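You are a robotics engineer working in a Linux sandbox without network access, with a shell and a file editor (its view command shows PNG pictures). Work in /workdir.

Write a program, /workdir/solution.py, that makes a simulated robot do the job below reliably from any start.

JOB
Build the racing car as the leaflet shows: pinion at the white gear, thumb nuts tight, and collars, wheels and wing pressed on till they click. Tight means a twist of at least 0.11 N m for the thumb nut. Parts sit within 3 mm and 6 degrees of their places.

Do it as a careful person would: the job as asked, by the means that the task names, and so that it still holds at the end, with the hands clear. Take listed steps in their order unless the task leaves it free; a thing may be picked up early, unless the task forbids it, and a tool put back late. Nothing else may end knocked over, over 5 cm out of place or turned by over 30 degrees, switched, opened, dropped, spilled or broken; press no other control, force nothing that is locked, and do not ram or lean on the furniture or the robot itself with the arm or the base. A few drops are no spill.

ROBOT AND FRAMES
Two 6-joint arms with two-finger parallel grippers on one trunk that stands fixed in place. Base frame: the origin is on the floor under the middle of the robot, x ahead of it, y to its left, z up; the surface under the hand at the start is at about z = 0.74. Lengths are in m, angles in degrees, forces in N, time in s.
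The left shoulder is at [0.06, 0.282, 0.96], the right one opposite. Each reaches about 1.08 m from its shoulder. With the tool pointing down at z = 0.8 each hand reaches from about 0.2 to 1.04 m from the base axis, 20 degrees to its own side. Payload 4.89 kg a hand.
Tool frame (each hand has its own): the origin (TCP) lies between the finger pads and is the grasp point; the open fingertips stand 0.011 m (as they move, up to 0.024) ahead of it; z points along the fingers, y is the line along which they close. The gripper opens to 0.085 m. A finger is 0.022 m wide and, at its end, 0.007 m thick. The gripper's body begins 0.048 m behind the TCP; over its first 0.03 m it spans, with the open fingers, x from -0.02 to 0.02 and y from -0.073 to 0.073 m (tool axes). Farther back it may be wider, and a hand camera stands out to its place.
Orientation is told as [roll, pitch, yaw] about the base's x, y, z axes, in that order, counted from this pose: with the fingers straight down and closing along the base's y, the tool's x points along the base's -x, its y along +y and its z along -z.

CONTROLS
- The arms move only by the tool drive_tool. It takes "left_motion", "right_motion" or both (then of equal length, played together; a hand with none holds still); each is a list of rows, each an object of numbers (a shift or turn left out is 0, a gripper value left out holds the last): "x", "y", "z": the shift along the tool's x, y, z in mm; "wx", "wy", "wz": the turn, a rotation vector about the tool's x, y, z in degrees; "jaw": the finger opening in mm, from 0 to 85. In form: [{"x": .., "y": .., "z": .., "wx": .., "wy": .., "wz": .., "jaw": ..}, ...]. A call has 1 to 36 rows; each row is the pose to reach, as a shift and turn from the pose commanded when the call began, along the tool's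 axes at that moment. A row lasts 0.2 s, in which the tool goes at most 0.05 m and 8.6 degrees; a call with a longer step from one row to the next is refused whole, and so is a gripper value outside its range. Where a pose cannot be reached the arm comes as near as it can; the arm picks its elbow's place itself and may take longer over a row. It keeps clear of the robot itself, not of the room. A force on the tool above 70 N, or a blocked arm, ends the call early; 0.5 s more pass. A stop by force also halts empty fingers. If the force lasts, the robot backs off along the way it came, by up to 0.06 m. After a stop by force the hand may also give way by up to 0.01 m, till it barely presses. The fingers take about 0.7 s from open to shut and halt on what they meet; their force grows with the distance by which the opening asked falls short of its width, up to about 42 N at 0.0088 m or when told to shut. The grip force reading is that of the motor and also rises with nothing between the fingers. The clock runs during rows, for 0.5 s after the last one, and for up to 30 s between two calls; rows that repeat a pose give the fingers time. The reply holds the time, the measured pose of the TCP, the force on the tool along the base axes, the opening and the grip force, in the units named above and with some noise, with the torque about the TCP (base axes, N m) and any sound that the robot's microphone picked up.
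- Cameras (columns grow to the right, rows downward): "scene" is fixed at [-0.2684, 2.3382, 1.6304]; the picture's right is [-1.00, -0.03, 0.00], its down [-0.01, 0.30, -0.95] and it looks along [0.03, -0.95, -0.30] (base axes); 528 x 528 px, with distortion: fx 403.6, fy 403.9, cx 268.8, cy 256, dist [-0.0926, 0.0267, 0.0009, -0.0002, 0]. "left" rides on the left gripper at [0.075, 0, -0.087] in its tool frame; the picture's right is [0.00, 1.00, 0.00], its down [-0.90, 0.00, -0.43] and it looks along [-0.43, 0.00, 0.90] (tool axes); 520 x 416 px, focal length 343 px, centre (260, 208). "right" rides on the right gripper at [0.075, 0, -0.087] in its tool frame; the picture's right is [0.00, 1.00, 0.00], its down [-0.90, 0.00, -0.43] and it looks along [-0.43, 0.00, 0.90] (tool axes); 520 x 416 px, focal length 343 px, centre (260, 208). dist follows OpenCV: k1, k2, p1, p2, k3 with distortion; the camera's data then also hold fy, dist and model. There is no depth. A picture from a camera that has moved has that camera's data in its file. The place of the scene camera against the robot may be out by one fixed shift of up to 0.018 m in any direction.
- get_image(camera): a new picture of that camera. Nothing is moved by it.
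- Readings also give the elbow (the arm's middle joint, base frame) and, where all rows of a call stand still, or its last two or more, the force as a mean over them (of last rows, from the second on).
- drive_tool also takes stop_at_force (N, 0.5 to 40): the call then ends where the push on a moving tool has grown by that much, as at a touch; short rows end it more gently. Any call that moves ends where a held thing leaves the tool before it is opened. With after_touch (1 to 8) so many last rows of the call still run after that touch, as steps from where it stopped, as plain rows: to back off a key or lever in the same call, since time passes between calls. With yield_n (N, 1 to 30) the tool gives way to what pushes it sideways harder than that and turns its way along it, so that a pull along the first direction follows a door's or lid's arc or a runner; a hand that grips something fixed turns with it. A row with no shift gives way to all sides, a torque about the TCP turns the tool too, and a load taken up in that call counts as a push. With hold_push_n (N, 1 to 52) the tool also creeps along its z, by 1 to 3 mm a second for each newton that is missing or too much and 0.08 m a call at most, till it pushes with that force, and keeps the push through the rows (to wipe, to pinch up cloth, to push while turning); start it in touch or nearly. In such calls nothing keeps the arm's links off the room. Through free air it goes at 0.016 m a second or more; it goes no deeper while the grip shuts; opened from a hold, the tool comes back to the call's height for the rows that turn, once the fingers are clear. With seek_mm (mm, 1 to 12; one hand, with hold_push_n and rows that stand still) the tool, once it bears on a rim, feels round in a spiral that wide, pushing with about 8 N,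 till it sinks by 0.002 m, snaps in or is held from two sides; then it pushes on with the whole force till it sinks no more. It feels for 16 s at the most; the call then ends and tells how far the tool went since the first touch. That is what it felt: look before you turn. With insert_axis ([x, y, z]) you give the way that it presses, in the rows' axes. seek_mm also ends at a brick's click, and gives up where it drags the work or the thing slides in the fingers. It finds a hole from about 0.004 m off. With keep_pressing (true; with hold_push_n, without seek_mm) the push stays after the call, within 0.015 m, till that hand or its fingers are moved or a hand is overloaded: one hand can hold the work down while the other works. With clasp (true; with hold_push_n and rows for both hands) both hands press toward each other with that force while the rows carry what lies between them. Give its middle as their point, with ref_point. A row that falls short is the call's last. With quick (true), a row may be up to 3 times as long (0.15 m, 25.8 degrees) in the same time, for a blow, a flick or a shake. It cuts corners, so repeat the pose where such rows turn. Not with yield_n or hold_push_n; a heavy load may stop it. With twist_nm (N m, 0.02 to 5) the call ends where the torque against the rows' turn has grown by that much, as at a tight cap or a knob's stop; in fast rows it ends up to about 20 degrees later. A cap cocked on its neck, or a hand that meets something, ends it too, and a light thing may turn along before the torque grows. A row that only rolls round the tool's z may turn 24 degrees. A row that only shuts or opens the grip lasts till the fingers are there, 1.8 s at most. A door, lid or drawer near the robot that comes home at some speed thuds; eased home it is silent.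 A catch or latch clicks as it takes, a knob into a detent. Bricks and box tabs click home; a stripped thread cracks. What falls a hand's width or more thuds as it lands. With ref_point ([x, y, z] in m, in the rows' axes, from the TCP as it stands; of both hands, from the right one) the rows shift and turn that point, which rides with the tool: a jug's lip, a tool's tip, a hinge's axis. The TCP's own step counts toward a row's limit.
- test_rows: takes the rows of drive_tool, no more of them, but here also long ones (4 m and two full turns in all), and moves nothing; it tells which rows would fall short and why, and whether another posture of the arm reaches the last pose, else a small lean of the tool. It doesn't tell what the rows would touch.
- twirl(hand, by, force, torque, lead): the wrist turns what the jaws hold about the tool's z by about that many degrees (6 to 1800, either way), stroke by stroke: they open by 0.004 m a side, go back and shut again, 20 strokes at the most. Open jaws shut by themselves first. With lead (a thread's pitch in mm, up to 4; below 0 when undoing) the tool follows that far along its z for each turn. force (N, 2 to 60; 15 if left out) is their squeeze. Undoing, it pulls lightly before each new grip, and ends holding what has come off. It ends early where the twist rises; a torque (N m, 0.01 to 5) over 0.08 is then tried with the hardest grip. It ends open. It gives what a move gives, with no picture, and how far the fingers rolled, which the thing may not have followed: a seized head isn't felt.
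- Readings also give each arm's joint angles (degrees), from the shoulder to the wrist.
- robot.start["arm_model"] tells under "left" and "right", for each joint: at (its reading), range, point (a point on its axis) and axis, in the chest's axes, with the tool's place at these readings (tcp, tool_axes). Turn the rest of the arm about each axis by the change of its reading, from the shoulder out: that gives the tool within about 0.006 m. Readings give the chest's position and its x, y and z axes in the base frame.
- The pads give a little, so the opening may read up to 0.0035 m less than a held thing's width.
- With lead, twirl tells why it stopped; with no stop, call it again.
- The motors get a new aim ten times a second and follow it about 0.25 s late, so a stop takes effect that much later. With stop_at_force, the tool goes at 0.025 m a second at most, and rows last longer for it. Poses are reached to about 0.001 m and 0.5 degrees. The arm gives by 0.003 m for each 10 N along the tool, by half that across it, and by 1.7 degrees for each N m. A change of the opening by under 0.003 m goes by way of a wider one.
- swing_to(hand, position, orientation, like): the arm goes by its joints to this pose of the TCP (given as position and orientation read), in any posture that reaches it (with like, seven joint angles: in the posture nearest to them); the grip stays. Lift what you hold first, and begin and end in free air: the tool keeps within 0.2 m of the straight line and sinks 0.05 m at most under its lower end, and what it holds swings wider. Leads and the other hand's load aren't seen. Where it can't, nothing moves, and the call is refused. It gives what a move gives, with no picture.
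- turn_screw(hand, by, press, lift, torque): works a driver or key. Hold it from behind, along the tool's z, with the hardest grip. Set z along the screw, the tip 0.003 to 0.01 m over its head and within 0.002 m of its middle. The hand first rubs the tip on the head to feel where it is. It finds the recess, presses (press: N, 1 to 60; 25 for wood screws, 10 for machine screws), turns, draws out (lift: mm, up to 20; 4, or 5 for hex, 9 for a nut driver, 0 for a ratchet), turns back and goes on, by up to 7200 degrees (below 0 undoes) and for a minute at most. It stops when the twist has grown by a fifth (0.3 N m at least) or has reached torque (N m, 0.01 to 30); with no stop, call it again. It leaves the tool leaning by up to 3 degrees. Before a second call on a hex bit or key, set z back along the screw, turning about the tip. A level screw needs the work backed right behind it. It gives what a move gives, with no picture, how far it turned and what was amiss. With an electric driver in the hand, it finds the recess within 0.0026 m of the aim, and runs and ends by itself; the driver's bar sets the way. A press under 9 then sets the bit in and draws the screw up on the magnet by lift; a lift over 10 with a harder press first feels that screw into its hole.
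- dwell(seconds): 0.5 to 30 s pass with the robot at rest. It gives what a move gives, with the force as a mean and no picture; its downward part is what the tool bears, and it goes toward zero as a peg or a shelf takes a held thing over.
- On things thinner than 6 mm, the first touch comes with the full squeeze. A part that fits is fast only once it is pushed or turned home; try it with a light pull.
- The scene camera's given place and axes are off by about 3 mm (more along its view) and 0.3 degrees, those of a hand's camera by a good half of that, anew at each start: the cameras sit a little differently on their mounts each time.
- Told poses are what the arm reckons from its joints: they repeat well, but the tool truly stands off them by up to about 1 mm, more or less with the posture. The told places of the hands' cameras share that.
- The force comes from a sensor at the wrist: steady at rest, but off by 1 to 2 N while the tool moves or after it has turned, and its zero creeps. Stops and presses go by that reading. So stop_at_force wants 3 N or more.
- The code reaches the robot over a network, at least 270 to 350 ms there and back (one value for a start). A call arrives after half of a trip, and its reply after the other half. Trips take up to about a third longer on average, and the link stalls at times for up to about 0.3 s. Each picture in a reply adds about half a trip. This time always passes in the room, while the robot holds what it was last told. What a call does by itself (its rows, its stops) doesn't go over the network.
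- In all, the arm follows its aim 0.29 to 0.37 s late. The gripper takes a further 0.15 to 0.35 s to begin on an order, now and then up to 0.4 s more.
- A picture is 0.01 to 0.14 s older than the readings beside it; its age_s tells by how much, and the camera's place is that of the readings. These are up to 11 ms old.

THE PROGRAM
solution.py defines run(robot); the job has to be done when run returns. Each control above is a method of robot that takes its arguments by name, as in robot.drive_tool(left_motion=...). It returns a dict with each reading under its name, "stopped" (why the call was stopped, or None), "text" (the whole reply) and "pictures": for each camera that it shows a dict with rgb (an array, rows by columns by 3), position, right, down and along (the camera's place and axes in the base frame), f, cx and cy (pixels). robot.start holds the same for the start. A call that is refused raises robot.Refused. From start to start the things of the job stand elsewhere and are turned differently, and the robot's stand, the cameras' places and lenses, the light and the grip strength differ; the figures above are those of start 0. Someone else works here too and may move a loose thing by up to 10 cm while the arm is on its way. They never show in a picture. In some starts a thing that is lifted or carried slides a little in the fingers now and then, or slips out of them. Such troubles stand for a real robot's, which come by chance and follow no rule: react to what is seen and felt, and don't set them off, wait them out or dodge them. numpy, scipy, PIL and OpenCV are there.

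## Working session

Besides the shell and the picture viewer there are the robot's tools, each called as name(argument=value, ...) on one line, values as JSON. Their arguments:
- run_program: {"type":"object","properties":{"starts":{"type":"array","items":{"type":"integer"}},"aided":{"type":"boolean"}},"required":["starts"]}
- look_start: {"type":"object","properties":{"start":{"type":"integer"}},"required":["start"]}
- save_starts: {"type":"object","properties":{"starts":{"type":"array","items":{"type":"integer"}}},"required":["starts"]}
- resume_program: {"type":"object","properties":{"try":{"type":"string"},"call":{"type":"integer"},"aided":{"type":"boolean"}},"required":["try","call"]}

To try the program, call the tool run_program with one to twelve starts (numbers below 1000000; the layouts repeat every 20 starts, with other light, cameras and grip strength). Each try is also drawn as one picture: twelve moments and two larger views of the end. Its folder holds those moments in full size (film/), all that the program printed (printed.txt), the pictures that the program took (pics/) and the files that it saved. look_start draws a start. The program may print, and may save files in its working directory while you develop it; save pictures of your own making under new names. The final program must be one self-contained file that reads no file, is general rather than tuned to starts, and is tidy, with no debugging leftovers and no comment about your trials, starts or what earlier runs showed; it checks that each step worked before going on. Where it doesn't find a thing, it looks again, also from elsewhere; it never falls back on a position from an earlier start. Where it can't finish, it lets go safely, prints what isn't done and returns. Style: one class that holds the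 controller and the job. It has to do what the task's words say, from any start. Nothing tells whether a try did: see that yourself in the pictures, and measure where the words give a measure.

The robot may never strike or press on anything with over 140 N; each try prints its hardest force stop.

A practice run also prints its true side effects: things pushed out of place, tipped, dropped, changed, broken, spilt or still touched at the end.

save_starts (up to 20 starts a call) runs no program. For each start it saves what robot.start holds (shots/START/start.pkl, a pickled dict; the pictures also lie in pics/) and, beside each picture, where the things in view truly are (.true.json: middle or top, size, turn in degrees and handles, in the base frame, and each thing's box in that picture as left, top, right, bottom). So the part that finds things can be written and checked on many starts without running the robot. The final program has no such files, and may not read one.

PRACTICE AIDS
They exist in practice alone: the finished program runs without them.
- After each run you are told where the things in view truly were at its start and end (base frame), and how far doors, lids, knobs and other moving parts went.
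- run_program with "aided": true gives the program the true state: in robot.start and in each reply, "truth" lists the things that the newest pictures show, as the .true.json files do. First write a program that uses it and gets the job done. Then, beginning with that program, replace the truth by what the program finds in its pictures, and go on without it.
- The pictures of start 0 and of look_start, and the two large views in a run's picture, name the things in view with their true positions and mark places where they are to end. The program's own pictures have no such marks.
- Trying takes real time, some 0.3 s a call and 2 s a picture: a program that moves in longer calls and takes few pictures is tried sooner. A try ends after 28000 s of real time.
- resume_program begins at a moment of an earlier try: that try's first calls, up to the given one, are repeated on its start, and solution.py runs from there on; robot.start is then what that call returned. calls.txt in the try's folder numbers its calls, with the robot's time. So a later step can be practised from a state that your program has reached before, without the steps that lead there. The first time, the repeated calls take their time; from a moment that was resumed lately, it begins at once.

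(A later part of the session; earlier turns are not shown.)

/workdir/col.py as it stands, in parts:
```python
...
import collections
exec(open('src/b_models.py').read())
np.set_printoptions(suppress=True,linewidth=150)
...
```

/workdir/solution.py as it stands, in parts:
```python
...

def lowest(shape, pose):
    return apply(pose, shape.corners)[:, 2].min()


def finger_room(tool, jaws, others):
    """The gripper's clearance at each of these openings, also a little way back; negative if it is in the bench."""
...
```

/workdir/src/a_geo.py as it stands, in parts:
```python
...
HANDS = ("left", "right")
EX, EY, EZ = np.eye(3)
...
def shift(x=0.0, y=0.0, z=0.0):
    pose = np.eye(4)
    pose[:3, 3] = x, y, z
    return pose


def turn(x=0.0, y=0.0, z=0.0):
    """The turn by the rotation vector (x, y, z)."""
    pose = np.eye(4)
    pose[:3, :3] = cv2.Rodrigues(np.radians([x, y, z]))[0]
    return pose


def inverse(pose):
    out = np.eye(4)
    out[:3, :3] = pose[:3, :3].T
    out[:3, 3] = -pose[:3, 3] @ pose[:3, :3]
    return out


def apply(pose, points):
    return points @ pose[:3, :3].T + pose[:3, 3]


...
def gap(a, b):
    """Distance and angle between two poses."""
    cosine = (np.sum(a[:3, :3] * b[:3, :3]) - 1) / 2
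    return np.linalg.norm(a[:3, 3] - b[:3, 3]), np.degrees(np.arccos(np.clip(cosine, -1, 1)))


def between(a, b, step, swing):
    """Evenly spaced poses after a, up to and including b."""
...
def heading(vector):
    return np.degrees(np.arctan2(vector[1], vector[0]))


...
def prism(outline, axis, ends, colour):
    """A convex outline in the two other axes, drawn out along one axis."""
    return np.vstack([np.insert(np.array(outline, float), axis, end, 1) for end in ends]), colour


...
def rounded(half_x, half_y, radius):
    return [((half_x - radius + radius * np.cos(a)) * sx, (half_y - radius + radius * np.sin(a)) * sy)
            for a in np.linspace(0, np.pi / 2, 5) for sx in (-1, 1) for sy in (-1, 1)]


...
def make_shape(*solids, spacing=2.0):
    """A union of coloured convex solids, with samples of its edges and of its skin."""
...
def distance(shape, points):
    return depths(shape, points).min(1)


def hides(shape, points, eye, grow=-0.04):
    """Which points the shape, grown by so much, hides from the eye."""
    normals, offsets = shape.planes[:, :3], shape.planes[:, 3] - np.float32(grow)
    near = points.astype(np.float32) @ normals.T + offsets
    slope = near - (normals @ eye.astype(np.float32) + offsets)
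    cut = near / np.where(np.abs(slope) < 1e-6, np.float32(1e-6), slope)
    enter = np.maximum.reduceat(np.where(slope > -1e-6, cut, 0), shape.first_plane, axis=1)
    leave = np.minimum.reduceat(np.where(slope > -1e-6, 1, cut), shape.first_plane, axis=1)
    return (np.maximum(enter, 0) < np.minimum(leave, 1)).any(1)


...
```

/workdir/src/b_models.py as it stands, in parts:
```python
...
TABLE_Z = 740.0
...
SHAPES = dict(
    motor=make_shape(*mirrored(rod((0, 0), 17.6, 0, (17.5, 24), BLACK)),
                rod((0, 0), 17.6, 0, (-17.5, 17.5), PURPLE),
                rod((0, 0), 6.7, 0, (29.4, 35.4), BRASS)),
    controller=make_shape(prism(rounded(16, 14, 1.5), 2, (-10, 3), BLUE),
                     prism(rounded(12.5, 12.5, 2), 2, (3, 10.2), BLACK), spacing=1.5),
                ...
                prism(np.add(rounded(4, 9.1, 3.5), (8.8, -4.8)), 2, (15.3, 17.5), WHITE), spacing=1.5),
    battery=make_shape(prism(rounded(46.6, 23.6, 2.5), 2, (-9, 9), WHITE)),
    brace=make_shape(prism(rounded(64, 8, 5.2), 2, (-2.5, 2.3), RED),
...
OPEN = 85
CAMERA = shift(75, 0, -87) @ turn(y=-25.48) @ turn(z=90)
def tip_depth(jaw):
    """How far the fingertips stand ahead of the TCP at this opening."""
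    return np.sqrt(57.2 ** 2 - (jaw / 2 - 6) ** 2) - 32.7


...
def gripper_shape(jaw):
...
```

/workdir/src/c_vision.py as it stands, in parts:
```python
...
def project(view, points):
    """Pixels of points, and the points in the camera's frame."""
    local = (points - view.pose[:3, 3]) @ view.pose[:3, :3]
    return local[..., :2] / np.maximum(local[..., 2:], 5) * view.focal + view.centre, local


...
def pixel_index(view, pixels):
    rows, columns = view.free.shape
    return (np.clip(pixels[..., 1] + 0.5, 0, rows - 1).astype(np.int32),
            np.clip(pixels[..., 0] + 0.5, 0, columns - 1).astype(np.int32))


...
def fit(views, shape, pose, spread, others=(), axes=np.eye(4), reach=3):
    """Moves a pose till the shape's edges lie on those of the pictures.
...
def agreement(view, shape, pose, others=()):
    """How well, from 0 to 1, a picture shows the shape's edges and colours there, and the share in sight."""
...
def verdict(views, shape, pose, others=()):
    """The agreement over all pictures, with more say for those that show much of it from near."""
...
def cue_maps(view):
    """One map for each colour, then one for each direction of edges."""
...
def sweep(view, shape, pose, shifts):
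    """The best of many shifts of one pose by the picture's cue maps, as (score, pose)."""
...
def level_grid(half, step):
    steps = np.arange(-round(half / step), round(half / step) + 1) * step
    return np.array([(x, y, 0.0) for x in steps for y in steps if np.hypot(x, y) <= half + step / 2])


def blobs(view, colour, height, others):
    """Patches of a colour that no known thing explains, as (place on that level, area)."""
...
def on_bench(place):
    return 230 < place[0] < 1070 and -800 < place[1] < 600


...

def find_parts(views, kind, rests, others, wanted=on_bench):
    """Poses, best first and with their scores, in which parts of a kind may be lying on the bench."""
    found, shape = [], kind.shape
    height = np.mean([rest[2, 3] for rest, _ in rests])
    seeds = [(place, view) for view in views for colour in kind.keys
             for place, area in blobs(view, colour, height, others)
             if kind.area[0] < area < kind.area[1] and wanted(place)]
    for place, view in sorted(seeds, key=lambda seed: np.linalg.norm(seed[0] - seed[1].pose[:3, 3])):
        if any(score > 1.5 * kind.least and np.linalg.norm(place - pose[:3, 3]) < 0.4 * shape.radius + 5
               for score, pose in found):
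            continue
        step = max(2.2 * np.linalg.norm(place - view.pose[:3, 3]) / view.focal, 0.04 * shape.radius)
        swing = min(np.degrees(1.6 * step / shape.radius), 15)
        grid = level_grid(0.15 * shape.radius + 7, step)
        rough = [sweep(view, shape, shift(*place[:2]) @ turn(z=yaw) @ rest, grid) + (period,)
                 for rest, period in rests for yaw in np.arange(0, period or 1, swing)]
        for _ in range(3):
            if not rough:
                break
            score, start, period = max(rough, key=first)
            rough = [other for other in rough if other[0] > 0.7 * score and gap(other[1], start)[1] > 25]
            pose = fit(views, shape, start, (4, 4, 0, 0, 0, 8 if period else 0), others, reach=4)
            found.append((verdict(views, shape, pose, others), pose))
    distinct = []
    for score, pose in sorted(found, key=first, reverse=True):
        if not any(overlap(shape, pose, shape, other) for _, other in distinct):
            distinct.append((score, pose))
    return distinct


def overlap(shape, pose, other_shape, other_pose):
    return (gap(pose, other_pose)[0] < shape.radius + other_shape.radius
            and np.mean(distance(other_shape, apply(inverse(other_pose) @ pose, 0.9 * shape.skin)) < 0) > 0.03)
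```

View /workdir/v/a.png

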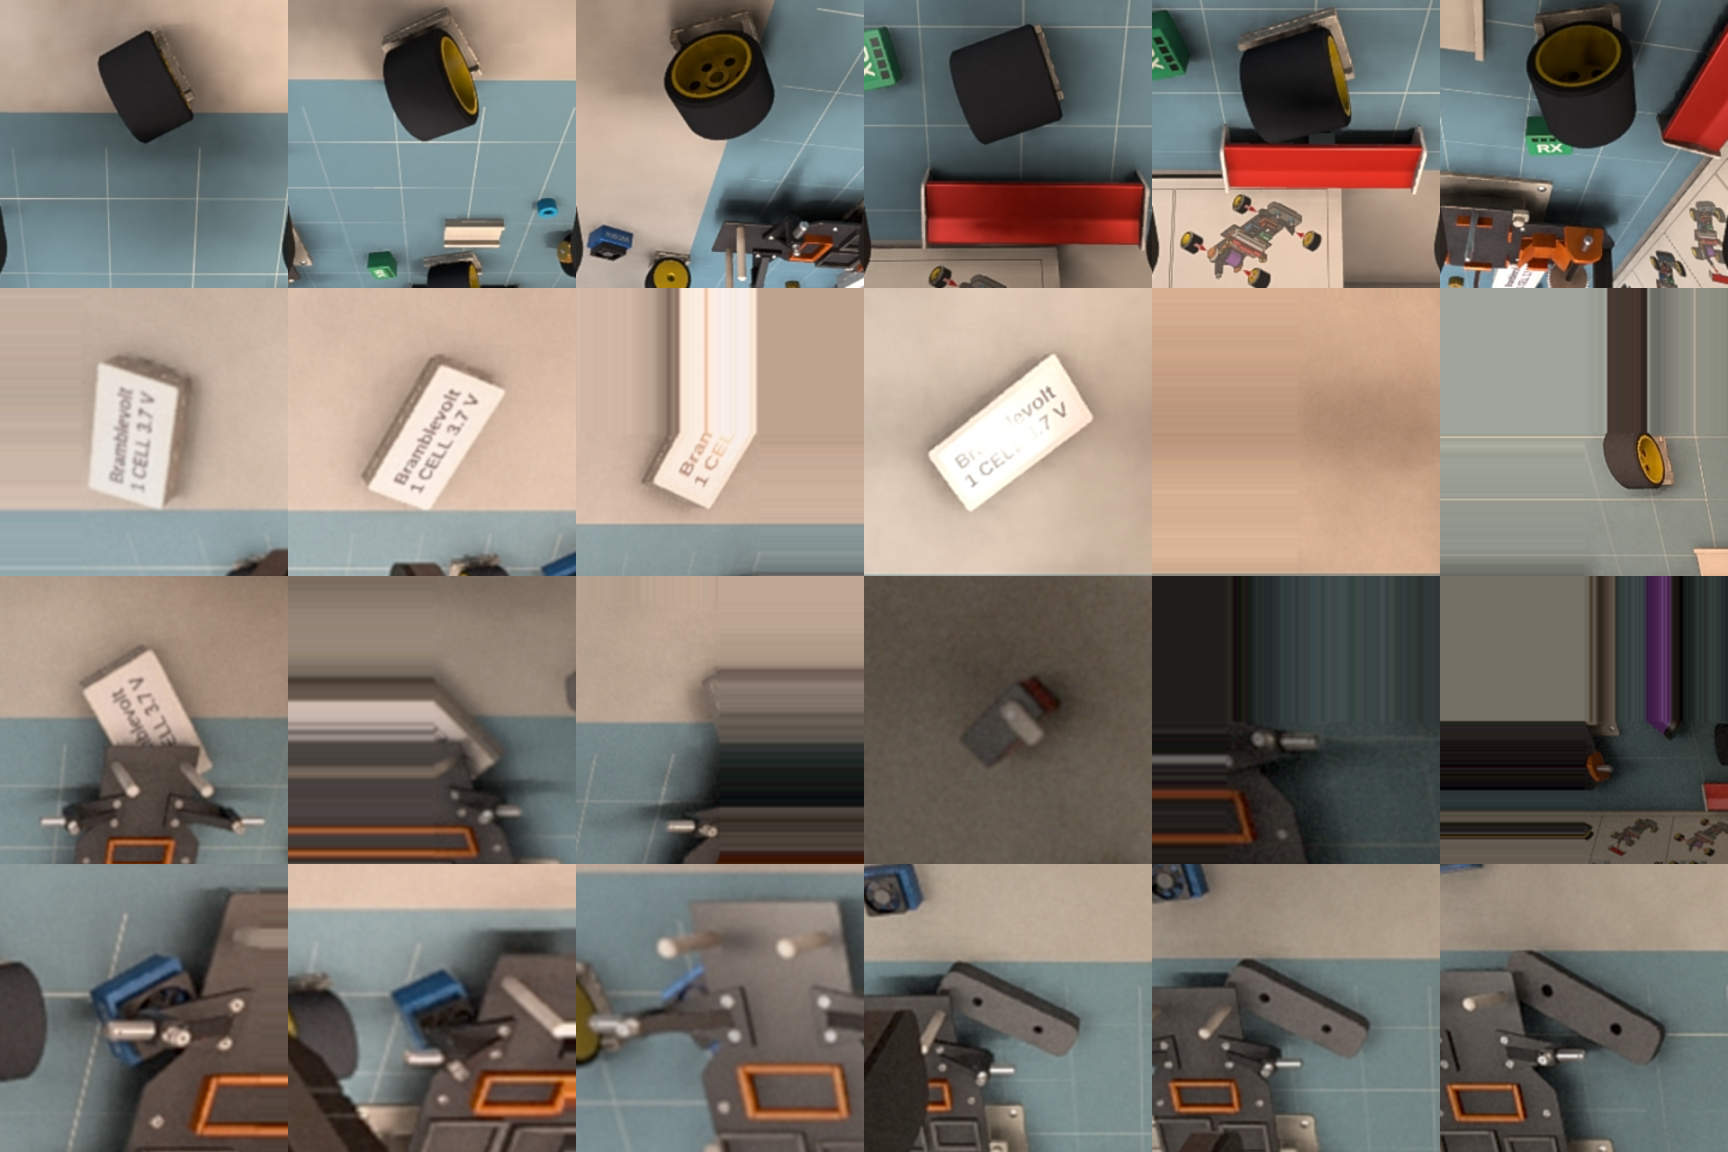

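```bash
cd /workdir && cp -r src old/src_v1 && python - <<'EOF'
import re
def sub(f,a,b):
    s=open(f).read();assert s.count(a)==1,(f,a,s.count(a));open(f,'w').write(s.replace(a,b))
sub('src/b_models.py',"    battery=make_shape(prism(rounded(46.6, 23.6, 2.5), 2, (-9, 9), WHITE)),",
"    battery=make_shape(prism(rounded(46.6, 23.6, 2.5), 2, (-9, 9), WHITE)),")
s=open('src/c_vision.py').read()
i=s.index('def find_parts');j=s.index('def overlap')
s=s[:i]+'''def poses_near(views, view, shape, rests, place, others):
    """The likeliest poses, with their scores, of a shape that rests on the bench near a place in one view."""
    step = max(2.2 * np.linalg.norm(place - view.pose[:3, 3]) / view.focal, 0.04 * shape.radius)
    swing = min(np.degrees(1.6 * step / shape.radius), 15)
    grid = level_grid(0.35 * shape.radius + 5, step)
    rough = [(*sweep(view, shape, shift(*place[:2]) @ turn(z=yaw) @ rest, grid), period)
             for rest, period in rests for yaw in np.arange(0, period or 1, swing)]
    found = []
    while rough and len(found) < 2 + len(rests):
        score, start, period = max(rough, key=first)
        rough = [other for other in rough if other[0] > 0.7 * score
                 and (gap(other[1], start)[1] > 25 or abs(other[1][2, 3] - start[2, 3]) > 1)]
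        pose = fit(views, shape, start, (4, 4, 0, 0, 0, 8 if period else 0), others, reach=4)
        found.append((verdict(views, shape, pose, others), pose))
    return found


def find_parts(views, kind, rests, others, wanted):
    """Poses, with their scores, in which parts of a kind are lying on the bench."""
    found, shape = [], kind.shape
    height = np.mean([rest[2, 3] for rest, _ in rests])
    seeds = [(place, view) for view in views for colour in kind.keys
             for place, area in blobs(view, colour, height, others)
             if kind.area[0] < area < kind.area[1] and on_bench(place) and wanted(place)]
    tried = []
    for place, view in sorted(seeds, key=lambda seed: np.linalg.norm(seed[0] - seed[1].pose[:3, 3])):
        sure = [pose[:3, 3] for score, pose in found if score > 1.5 * kind.least]
        if sum(np.linalg.norm(place - other) < 0.4 * shape.radius + 5 for other in tried + 2 * sure) < 4:
            tried.append(place)
            found += poses_near(views, view, shape, rests, place, others)
    return [(score, pose) for score, pose in found
            if score > kind.least and not any(overlap(shape, pose, *other) for other in others)]


def axle_hole_contrast(view, shape, pose):
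    """How much darker the middle of the wheel's face towards the camera is than all around it."""
    face = np.sign(apply(inverse(pose), view.pose[:3, 3])[0]) * shape.corners[:, 0].max()
    disc = level_grid(11, 1)[:, ::-1] + face * EX
    radius = np.hypot(disc[:, 1], disc[:, 2])
    brightness = view.tints[pixel_index(view, project(view, apply(pose, disc))[0])][:, 2]
    return np.percentile(brightness[radius > 7], 5) - np.percentile(brightness[radius < 3.5], 20)


def facing_right(view, shape, pose):
    """The wheel's pose with its x pointing from the flat face, which has the axle hole, to the dished one."""
    from_flat_side = apply(inverse(pose), view.pose[:3, 3])[0] < 0
    return pose if from_flat_side == (axle_hole_contrast(view, shape, pose) > 0.2) else pose @ turn(z=180)


def find_in_hand(view, shape, tool, in_hand):
    """The pose of a held part in the tool's frame; it may have slid or turned between the pads."""
    expected = tool @ in_hand
    steady = fit([view], shape, expected, (1, 0.4, 0.4, 0.3, 1, 0.5), axes=tool, reach=4)
    slides = level_grid(12, 1)[:, [0, 2, 1]] @ tool[:3, :3].T
    pivot = tool @ shift(*in_hand[:3, 3])
    rough = max((sweep(view, shape, pivot @ turn(y=angle) @ inverse(pivot) @ expected, slides)
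                 for angle in range(-24, 25, 3)), key=first)[1]
    slid = fit([view], shape, rough, (2, 0.4, 2, 0.3, 4, 0.5), axes=tool, reach=4)
    has_slid = agreement(view, shape, slid)[0] > 1.1 * agreement(view, shape, steady)[0] + 0.02
    return inverse(tool) @ (slid if has_slid else steady)


'''+s[j:]
open('src/c_vision.py','w').write(s)
EOF
cat > src/d_plan.py <<'EOF'
# ---------------------------------------------------------------- the leaflet's steps

DOWN = turn(y=180)


def pinch(width, beyond, headings=(0, 180), centre=(0, 0, 0), rolls=(0,), cost=0.0, aside=()):
    """Ways to grip across one width of a part, as (cost, width, makeshift, tool pose in the part's frame).

    The fingers close along the part's y, turned by a heading about its z and by a roll about its x.
    They lean about that line, and their tips reach beyond the centre by one of the given lengths.
    Grips aside of the centre are makeshift: they only serve to bring a part to a better spot.
    """
    return [(cost + 0.12 * abs(lean) + 0.06 * abs(roll - rolls[0]) + rank + 0.08 * abs(along), width, along != 0,
             shift(*centre) @ turn(x=roll) @ shift(*turn(z=yaw % 180)[:3, 0] * along) @ turn(z=yaw) @ DOWN
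             @ turn(y=lean) @ shift(z=depth - tip_depth(width)))
            for yaw in headings for roll in rolls for rank, depth in enumerate(beyond) for along in (0, *aside)
            for lean in (*range(-180, 180, 15), -8, 8, -22, 22, -38, 38, -52, 52)]


def make_kind(name, keys, area, least, period, grips, tumbles=(), round_about=None, chock=0):
    """A kind of part: how it may lie on the bench, how to find it there, and how to grip it.

    It is sought by patches of its key colours with an area in the given range, and has to reach
    the least score.  Upright, it looks the same again after a turn by the period (0: by any turn).
    """
    shape, symmetries = SHAPES[name], [np.eye(4)]
    if round_about is not None:
        symmetries = [turn(*(round_about * angle)) for angle in range(0, 360, 15)]
    elif period == 180:
        symmetries.append(turn(z=180))
    rests = [(shift(z=TABLE_Z - lowest(shape, pose)) @ pose, period) for pose, period in [(np.eye(4), period), *tumbles]]
    if chock:
        rests.insert(0, (shift(z=chock) @ rests[0][0], period))
    costs, widths, makeshift, poses = map(np.array, zip(*grips))
    return SimpleNamespace(name=name, shape=shape, keys=keys, area=area, least=least, rests=rests,
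                           is_wheel=bool(chock), symmetries=np.array(symmetries),
                           grips=poses, grip_costs=costs, grip_widths=widths, makeshift=makeshift)


ACROSS, ALL_ROUND = (90, 270), range(0, 360, 30)
ON_SIDES = [(turn(x=90), 360), (turn(x=-90), 360), (turn(y=90), 360), (turn(y=-90), 360)]
ON_RIM, ON_END, ON_TOP = [(turn(x=90), 180)], [(turn(y=-90), 0)], [(turn(x=180), 360)]
WHEEL_GRIPS = [grip for yaw, cost in ((0, 0), (180, 2))
               for grip in pinch(44, (8,), (yaw,), rolls=(0, -15, 15, -30, 30), cost=cost)]
KINDS = {kind.name: kind for kind in (
    make_kind("motor", [PURPLE], (300, 2500), 0.22, 360, pinch(35.5, (3.5,), rolls=(7,), aside=(-15, 15)), ON_END, EX),
    make_kind("wing", [RED], (1200, 5500), 0.27, 360,
              pinch(32, (6,), centre=(0, -0.7, 6), rolls=(0, 14), aside=(-40, -20, 20, 40))),
    make_kind("brace", [RED], (700, 3500), 0.33, 180, pinch(16, (1.2, -0.4, -1.8, -3.2), aside=(-45, -25, 25, 45))),
    make_kind("receiver", [GREEN], (80, 1100), 0.25, 360,
              pinch(20, (2, 0, -2), aside=(-14, -7, 7, 14))
              + pinch(26, (2, 0, -2), ACROSS, cost=0.5, aside=(-12, -6, 6, 12)), ON_SIDES),
    make_kind("controller", [BLUE], (80, 1600), 0.2, 180,
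              pinch(28, (3.5, 1.5, 0), aside=(-18, -12, -6, 6, 12, 18))
              + pinch(32, (3.5, 1.5, 0), ACROSS, cost=0.2, aside=(-16, -11, -6, 6, 11, 16)), ON_SIDES[::2]),
    make_kind("collar", [CYAN], (30, 400), 0.26, 0, pinch(14, (2.6, 1, -0.4, -1.6), ALL_ROUND), ON_RIM, EZ),
    make_kind("nut", [BRASS], (60, 500), 0.3, 0, pinch(17, (2.6, 1, -0.4, -1.6), ALL_ROUND), ON_RIM, EZ),
    make_kind("wide", [BLACK], (600, 3200), 0.33, 180, WHEEL_GRIPS, ON_END, EX, chock=3),
    make_kind("narrow", [BLACK], (500, 2500), 0.33, 180, WHEEL_GRIPS, ON_END, EX, chock=3),
    make_kind("servo", [RED, GREY], (40, 1300), 0.2, 360, pinch(36, (3, 0), ACROSS, aside=(-10, 10)), ON_SIDES),
    make_kind("bumper", [GREY], (1000, 4500), 0.33, 180, pinch(28, (4, 2, 0), aside=(-34, -18, 18, 34))),
    make_kind("battery", [WHITE], (250, 6000), 0.33, 180, pinch(47, (2, 0), centre=(-33, 0, 0), aside=(-10, 33))),
)}


def make_step(name, seat, entry, fastening=None, way=-EZ):
    """A part's seat in the car's frame, the way it goes on, and how far from the seat it first engages."""
    facing = turn(z=180) if way[0] > 0 else np.eye(4)
    return SimpleNamespace(kind=KINDS[name], seat=shift(*seat) @ facing, entry=entry, fastening=fastening, way=way)


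STEPS = [
    make_step("motor", (0, 80, 19.2), 10),
    make_step("controller", (20.8, -24, 10), 4),
    make_step("receiver", (-20.8, -24, 7.3), 4),
    make_step("servo", (0, -60, 13), 6.3),
    make_step("battery", (0, 26, 9), 5.2),
    make_step("brace", (0, 26, 20.5), 15),
    *[make_step("nut", (55 * side, 26, 28), 10, "screw") for side in (1, -1)],
    make_step("bumper", (0, -122, 7.4), 38),
    *[make_step("collar", (22 * side, -122, 20), 22, "click") for side in (1, -1)],
    *[make_step("narrow", (69.5 * side, -91, 15), 14, "click", -side * EX) for side in (1, -1)],
    *[make_step("wide", (65 * side, 105, 15), 14, "click", -side * EX) for side in (1, -1)],
    make_step("wing", (0, 128.2, 54.6), 10, "click"),
]
TIGHT_NM = 0.15


# ---------------------------------------------------------------- reach and clearance

SIDES = {"left": 1, "right": -1}
LONGEST_STRETCH = 803
STEEPEST = 62


def posture(hand, tools):
    """For tool poses: the arm's bearing, the stretch and height of its forearm's end, and the wrist's roll."""
    wrist = tools[..., :3, 3] - 242 * tools[..., :3, 2] - (60, 420 * SIDES[hand], 960)
    offset = np.arcsin(np.minimum(134 / np.hypot(wrist[..., 0], wrist[..., 1]), 1))
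    bearing = np.arctan2(wrist[..., 1], wrist[..., 0]) + SIDES[hand] * offset
    ahead = np.stack([np.cos(bearing), np.sin(bearing), 0 * bearing], -1)
    link = np.cross(tools[..., :3, 2], np.cross(EZ, ahead))
    link /= np.linalg.norm(link, axis=-1, keepdims=True) + 1e-9
    end = wrist - 100 * link
    roll = np.arctan2(-np.sum(tools[..., :3, 1] * link, -1), -np.sum(tools[..., :3, 0] * link, -1))
    return SimpleNamespace(bearing=np.degrees(bearing), stretch=np.hypot(np.sum(end * ahead, -1), end[..., 2]),
                           height=end[..., 2] + 960, roll=np.degrees(roll))


def slant(tools):
    return np.degrees(np.arccos(np.clip(-tools[..., 2, 2], -1, 1)))


def effort(hand, tools, steepest=STEEPEST):
    """How awkward tool poses are for an arm; infinite where it can't take them, or not clear of the bench."""
    arm = posture(hand, tools)
    able = ((arm.stretch > 170) & (arm.stretch < LONGEST_STRETCH) & (np.abs(arm.roll) < 168)
            & (arm.height > TABLE_Z + 115) & (slant(tools) < steepest) & (SIDES[hand] * tools[..., 1, 3] > -230))
    return np.where(able, arm.stretch / 200 + np.maximum(arm.stretch - 760, 0) / 25
                    + np.maximum(260 - arm.stretch, 0) / 40 + (arm.roll / 130) ** 2 + 0.05 * slant(tools), np.inf)


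def within_reach(hand, tool):
    """The tool pose, drawn in towards the shoulder as far as needed."""
    for _ in range(3):
        arm = posture(hand, tool)
        tool = shift(*turn(z=arm.bearing)[:3, 0] * min(0, LONGEST_STRETCH + 6 - arm.stretch)) @ tool
    return tool


def glide(hand, waypoints, step):
    """Poses through the waypoints, for which the wrist never rolls through the end of its range."""
    knots = []
    for tool in waypoints:
        lean = np.cross(-EZ, tool[:3, 2])
        lean *= slant(tool) / (np.linalg.norm(lean) + 1e-9)
        arm = posture(hand, tool)
        yaw = heading((turn(*-lean) @ tool @ DOWN)[:3, 0])
        knots.append(np.r_[tool[:3, 3], lean[:2], yaw + 360 * round((arm.bearing + arm.roll - yaw) / 360)])
    path = []
    for a, b in zip(knots, knots[1:]):
        count = int(np.ceil(max(np.linalg.norm((b - a)[:3]) / step, np.linalg.norm((b - a)[3:]) / 7) - 0.01))
        path += [shift(*at[:3]) @ turn(*at[3:5]) @ turn(z=at[5]) @ DOWN for at in np.linspace(a, b, count + 1)[1:]]
    return [pose for a, b in zip([waypoints[0]] + path, path) for pose in between(a, b, step + 1, 7.8)]


def clearance(shape, pose, others):
    """The least distance from a shape to other (shape, pose) pairs, up to 30."""
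    least, back = 30.0, inverse(pose)
    for other, other_pose in others:
        if gap(pose, other_pose)[0] < min(shape.radius, 170) + other.radius + 30:
            points = apply(back @ other_pose, other.points)
            points = points[np.all((points > shape.corners.min(0) - least) & (points < shape.corners.max(0) + least), 1)]
            if len(points):
                least = min(least, distance(shape, points).min())
    return least


def room_for(loads, tool, others):
    """The clearance of (shape, pose in the tool's frame) pairs with the tool at this pose."""
    return min(clearance(shape, tool @ pose, others) for shape, pose in loads)


def finger_room(tool, jaws, others):
    """The gripper's clearance at each of these openings, also a little way back; negative if it is in the bench."""
    shapes = [gripper_shape(round(jaw)) for jaw in jaws]
    if lowest(shapes[0], tool) < TABLE_Z + 1:
        return -1.0
    room = 30.0
    for shape, back in [(shapes[0], 0), (shapes[1], 0), (shapes[1], 20), (shapes[1], 45)]:
        room = min(room, clearance(shape, tool @ shift(z=-back), others))
        if room < 0:
            break
    return room


def plan_grip(kind, pose, goals, others, steepest=STEEPEST, makeshift=False, present=None):
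    """The easiest way to take a part where it lies and set it at one of the goals, or None.

    A grip in line with the present (hand, tool) is preferred.
    """
    options = []
    picks = pose @ kind.symmetries[:, None] @ kind.grips
    places = np.array(goals)[:, None] @ kind.grips
    for hand in HANDS:
        costs = effort(hand, picks) + kind.grip_costs + np.where(kind.makeshift & (not makeshift), np.inf, 0)
        costs[1:] += 0.5
        if present and present[0] == hand:
            costs -= 1.5 * (np.sum(picks[..., :3, :3] * present[1][:3, :3], (2, 3)) > 2.98)
        setting = effort(hand, places, steepest)
        costs, easiest = costs + setting.min(0), setting.argmin(0)
        options += [(costs[symmetry, grip], hand, symmetry, grip, easiest[grip])
                    for symmetry, grip in zip(*np.nonzero(np.isfinite(costs)))]
    best, rooms = None, {}

    def room(tool, jaws):
        key = (jaws, *tool[:3].round(2).ravel())
        if key not in rooms:
            rooms[key] = finger_room(tool, jaws, others)
        return rooms[key]

    for cost, hand, symmetry, grip, goal in sorted(options):
        if best and cost >= best.cost:
            break
        width, tool = kind.grip_widths[grip], picks[symmetry, grip]
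        if room(places[goal, grip], (width, width + 5)) < 0.3:
            continue
        for spare, penalty in ((14, 0), (6, 1.5)):
            free = room(tool, (width, width + spare))
            total = cost + penalty + 0.6 * max(0, 5 - free)
            if free > 0.8 and (not best or total < best.cost):
                best = SimpleNamespace(cost=total, hand=hand, tool=tool, width=width, opening=width + spare,
                                       in_hand=inverse(kind.grips[grip]), goal=goals[goal], relay=makeshift)
    return best


def way_out(loads, tool, others):
    """The shortest level shift after which the tool and its loads can rise clear of what overhangs them."""
    def free(offset):
        return room_for(loads, shift(*offset) @ tool, others)

    at_start = min(free(2 * EZ), 2.5) - 0.3
    for length in range(0, 100, 12):
        for angle in range(0, 360 if length else 1, 15):
            offset = turn(z=angle)[:3, 0] * length
            if (all(free(offset + rise * EZ) > (2.5 if length else at_start) for rise in range(10, 75, 8))
                    and all(free(offset * share + 2 * EZ) > at_start for share in (0.2, 0.4, 0.6, 0.8, 1))):
                return offset
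    return np.zeros(3)


def plan_route(hand, here, goal, loads, others, step):
    """Tool poses up, over and down to the goal that keep the loads clear of the car and the leaflet."""
    routes = []
    for pull, rise in itertools.product((0, 60, 150), (0, 15, 30, 50, 80)):
        ends = []
        for tool in (here, goal):
            low = min(lowest(shape, tool @ pose) for shape, pose in loads)
            ends.append(within_reach(hand, shift(z=max(0, TABLE_Z + 60 + rise - low)) @ tool))
        nearer = [shift(x=-np.clip(end[0, 3] - 500, 0, pull)) @ end for end in ends]
        needed = min(12, *(room_for(loads, shift(z=150) @ tool, others) - 1 for tool in (here, goal)))
        spare = min(room_for(loads, tool, others) for tool in [ends[0], *glide(hand, [ends[0], *nearer, ends[1]], 20)])
        routes.append((spare, glide(hand, [here, ends[0], *nearer, ends[1], goal], step) + [goal]))
        if spare > needed:
            break
    return max(routes, key=first)[1]


VIEWPOINTS = np.array([turn(z=yaw) @ DOWN @ turn(y=lean) @ CAMERA
                       for yaw in range(0, 360, 20) for lean in (-30, -15, 0, 15, 45)])


def plan_look(place, reach, others, eyes):
    """The easiest (hand, tool pose) whose camera sees a place, from elsewhere than the given eyes."""
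    cameras = shift(*place) @ VIEWPOINTS @ shift(z=-reach)
    tools = cameras @ inverse(CAMERA)
    sameness = sum(8 * np.exp(-(np.linalg.norm(cameras[:, :3, 3] - eye, axis=1) / (0.6 * reach)) ** 2) for eye in eyes)
    options = [(cost, hand, index) for hand in HANDS for index, cost in enumerate(effort(hand, tools) + sameness)]
    for cost, hand, index in sorted(options):
        if np.isfinite(cost) and finger_room(tools[index], (OPEN, OPEN), others) > 20:
            return hand, tools[index]
    return None


def free_spots(views, near, radius, others):
    """Places, nearest first, where the pictures show nothing but the blue mat for this far around."""
    disc = level_grid(radius, 4)
    mats = [cv2.medianBlur(cue_maps(view)[BLUE_MAT], 7) for view in views]
    spots = [np.array([x, y, TABLE_Z]) for x in range(440, 860, 25) for y in range(-500, 501, 25)]
    for spot in sorted(spots, key=lambda spot: np.linalg.norm(spot - near)):
        bare = max(np.mean(mat[pixel_index(view, project(view, spot + disc)[0])] > 100) for view, mat in zip(views, mats))
        if bare > 0.98 and all(np.linalg.norm((apply(pose, shape.points) - spot)[:, :2], axis=1).min() > radius + 15
                               for shape, pose in others):
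            yield spot


EOF
python - <<'EOF'
def sub(f,a,b):
    s=open(f).read();assert s.count(a)==1,(f,a,s.count(a));open(f,'w').write(s.replace(a,b))
sub('/workdir/src/a_geo.py','def hides(shape','''def lowest(shape, pose):
    return apply(pose, shape.corners)[:, 2].min()


def hides(shape''')
EOF
cat > ed.py <<'EOF'
def sub(f,a,b):
    f='/workdir/src/'+f if not f.startswith('/') else f
    s=open(f).read();assert s.count(a)==1,(f,a,s.count(a));open(f,'w').write(s.replace(a,b))
def between_(f,a,b,new):
    f='/workdir/src/'+f if not f.startswith('/') else f
    s=open(f).read();assert s.count(a)==1,(a,s.count(a));i=s.index(a);j=s.index(b,i+1);open(f,'w').write(s[:i]+new+s[j:])
EOF
```

```text
(no output)
```

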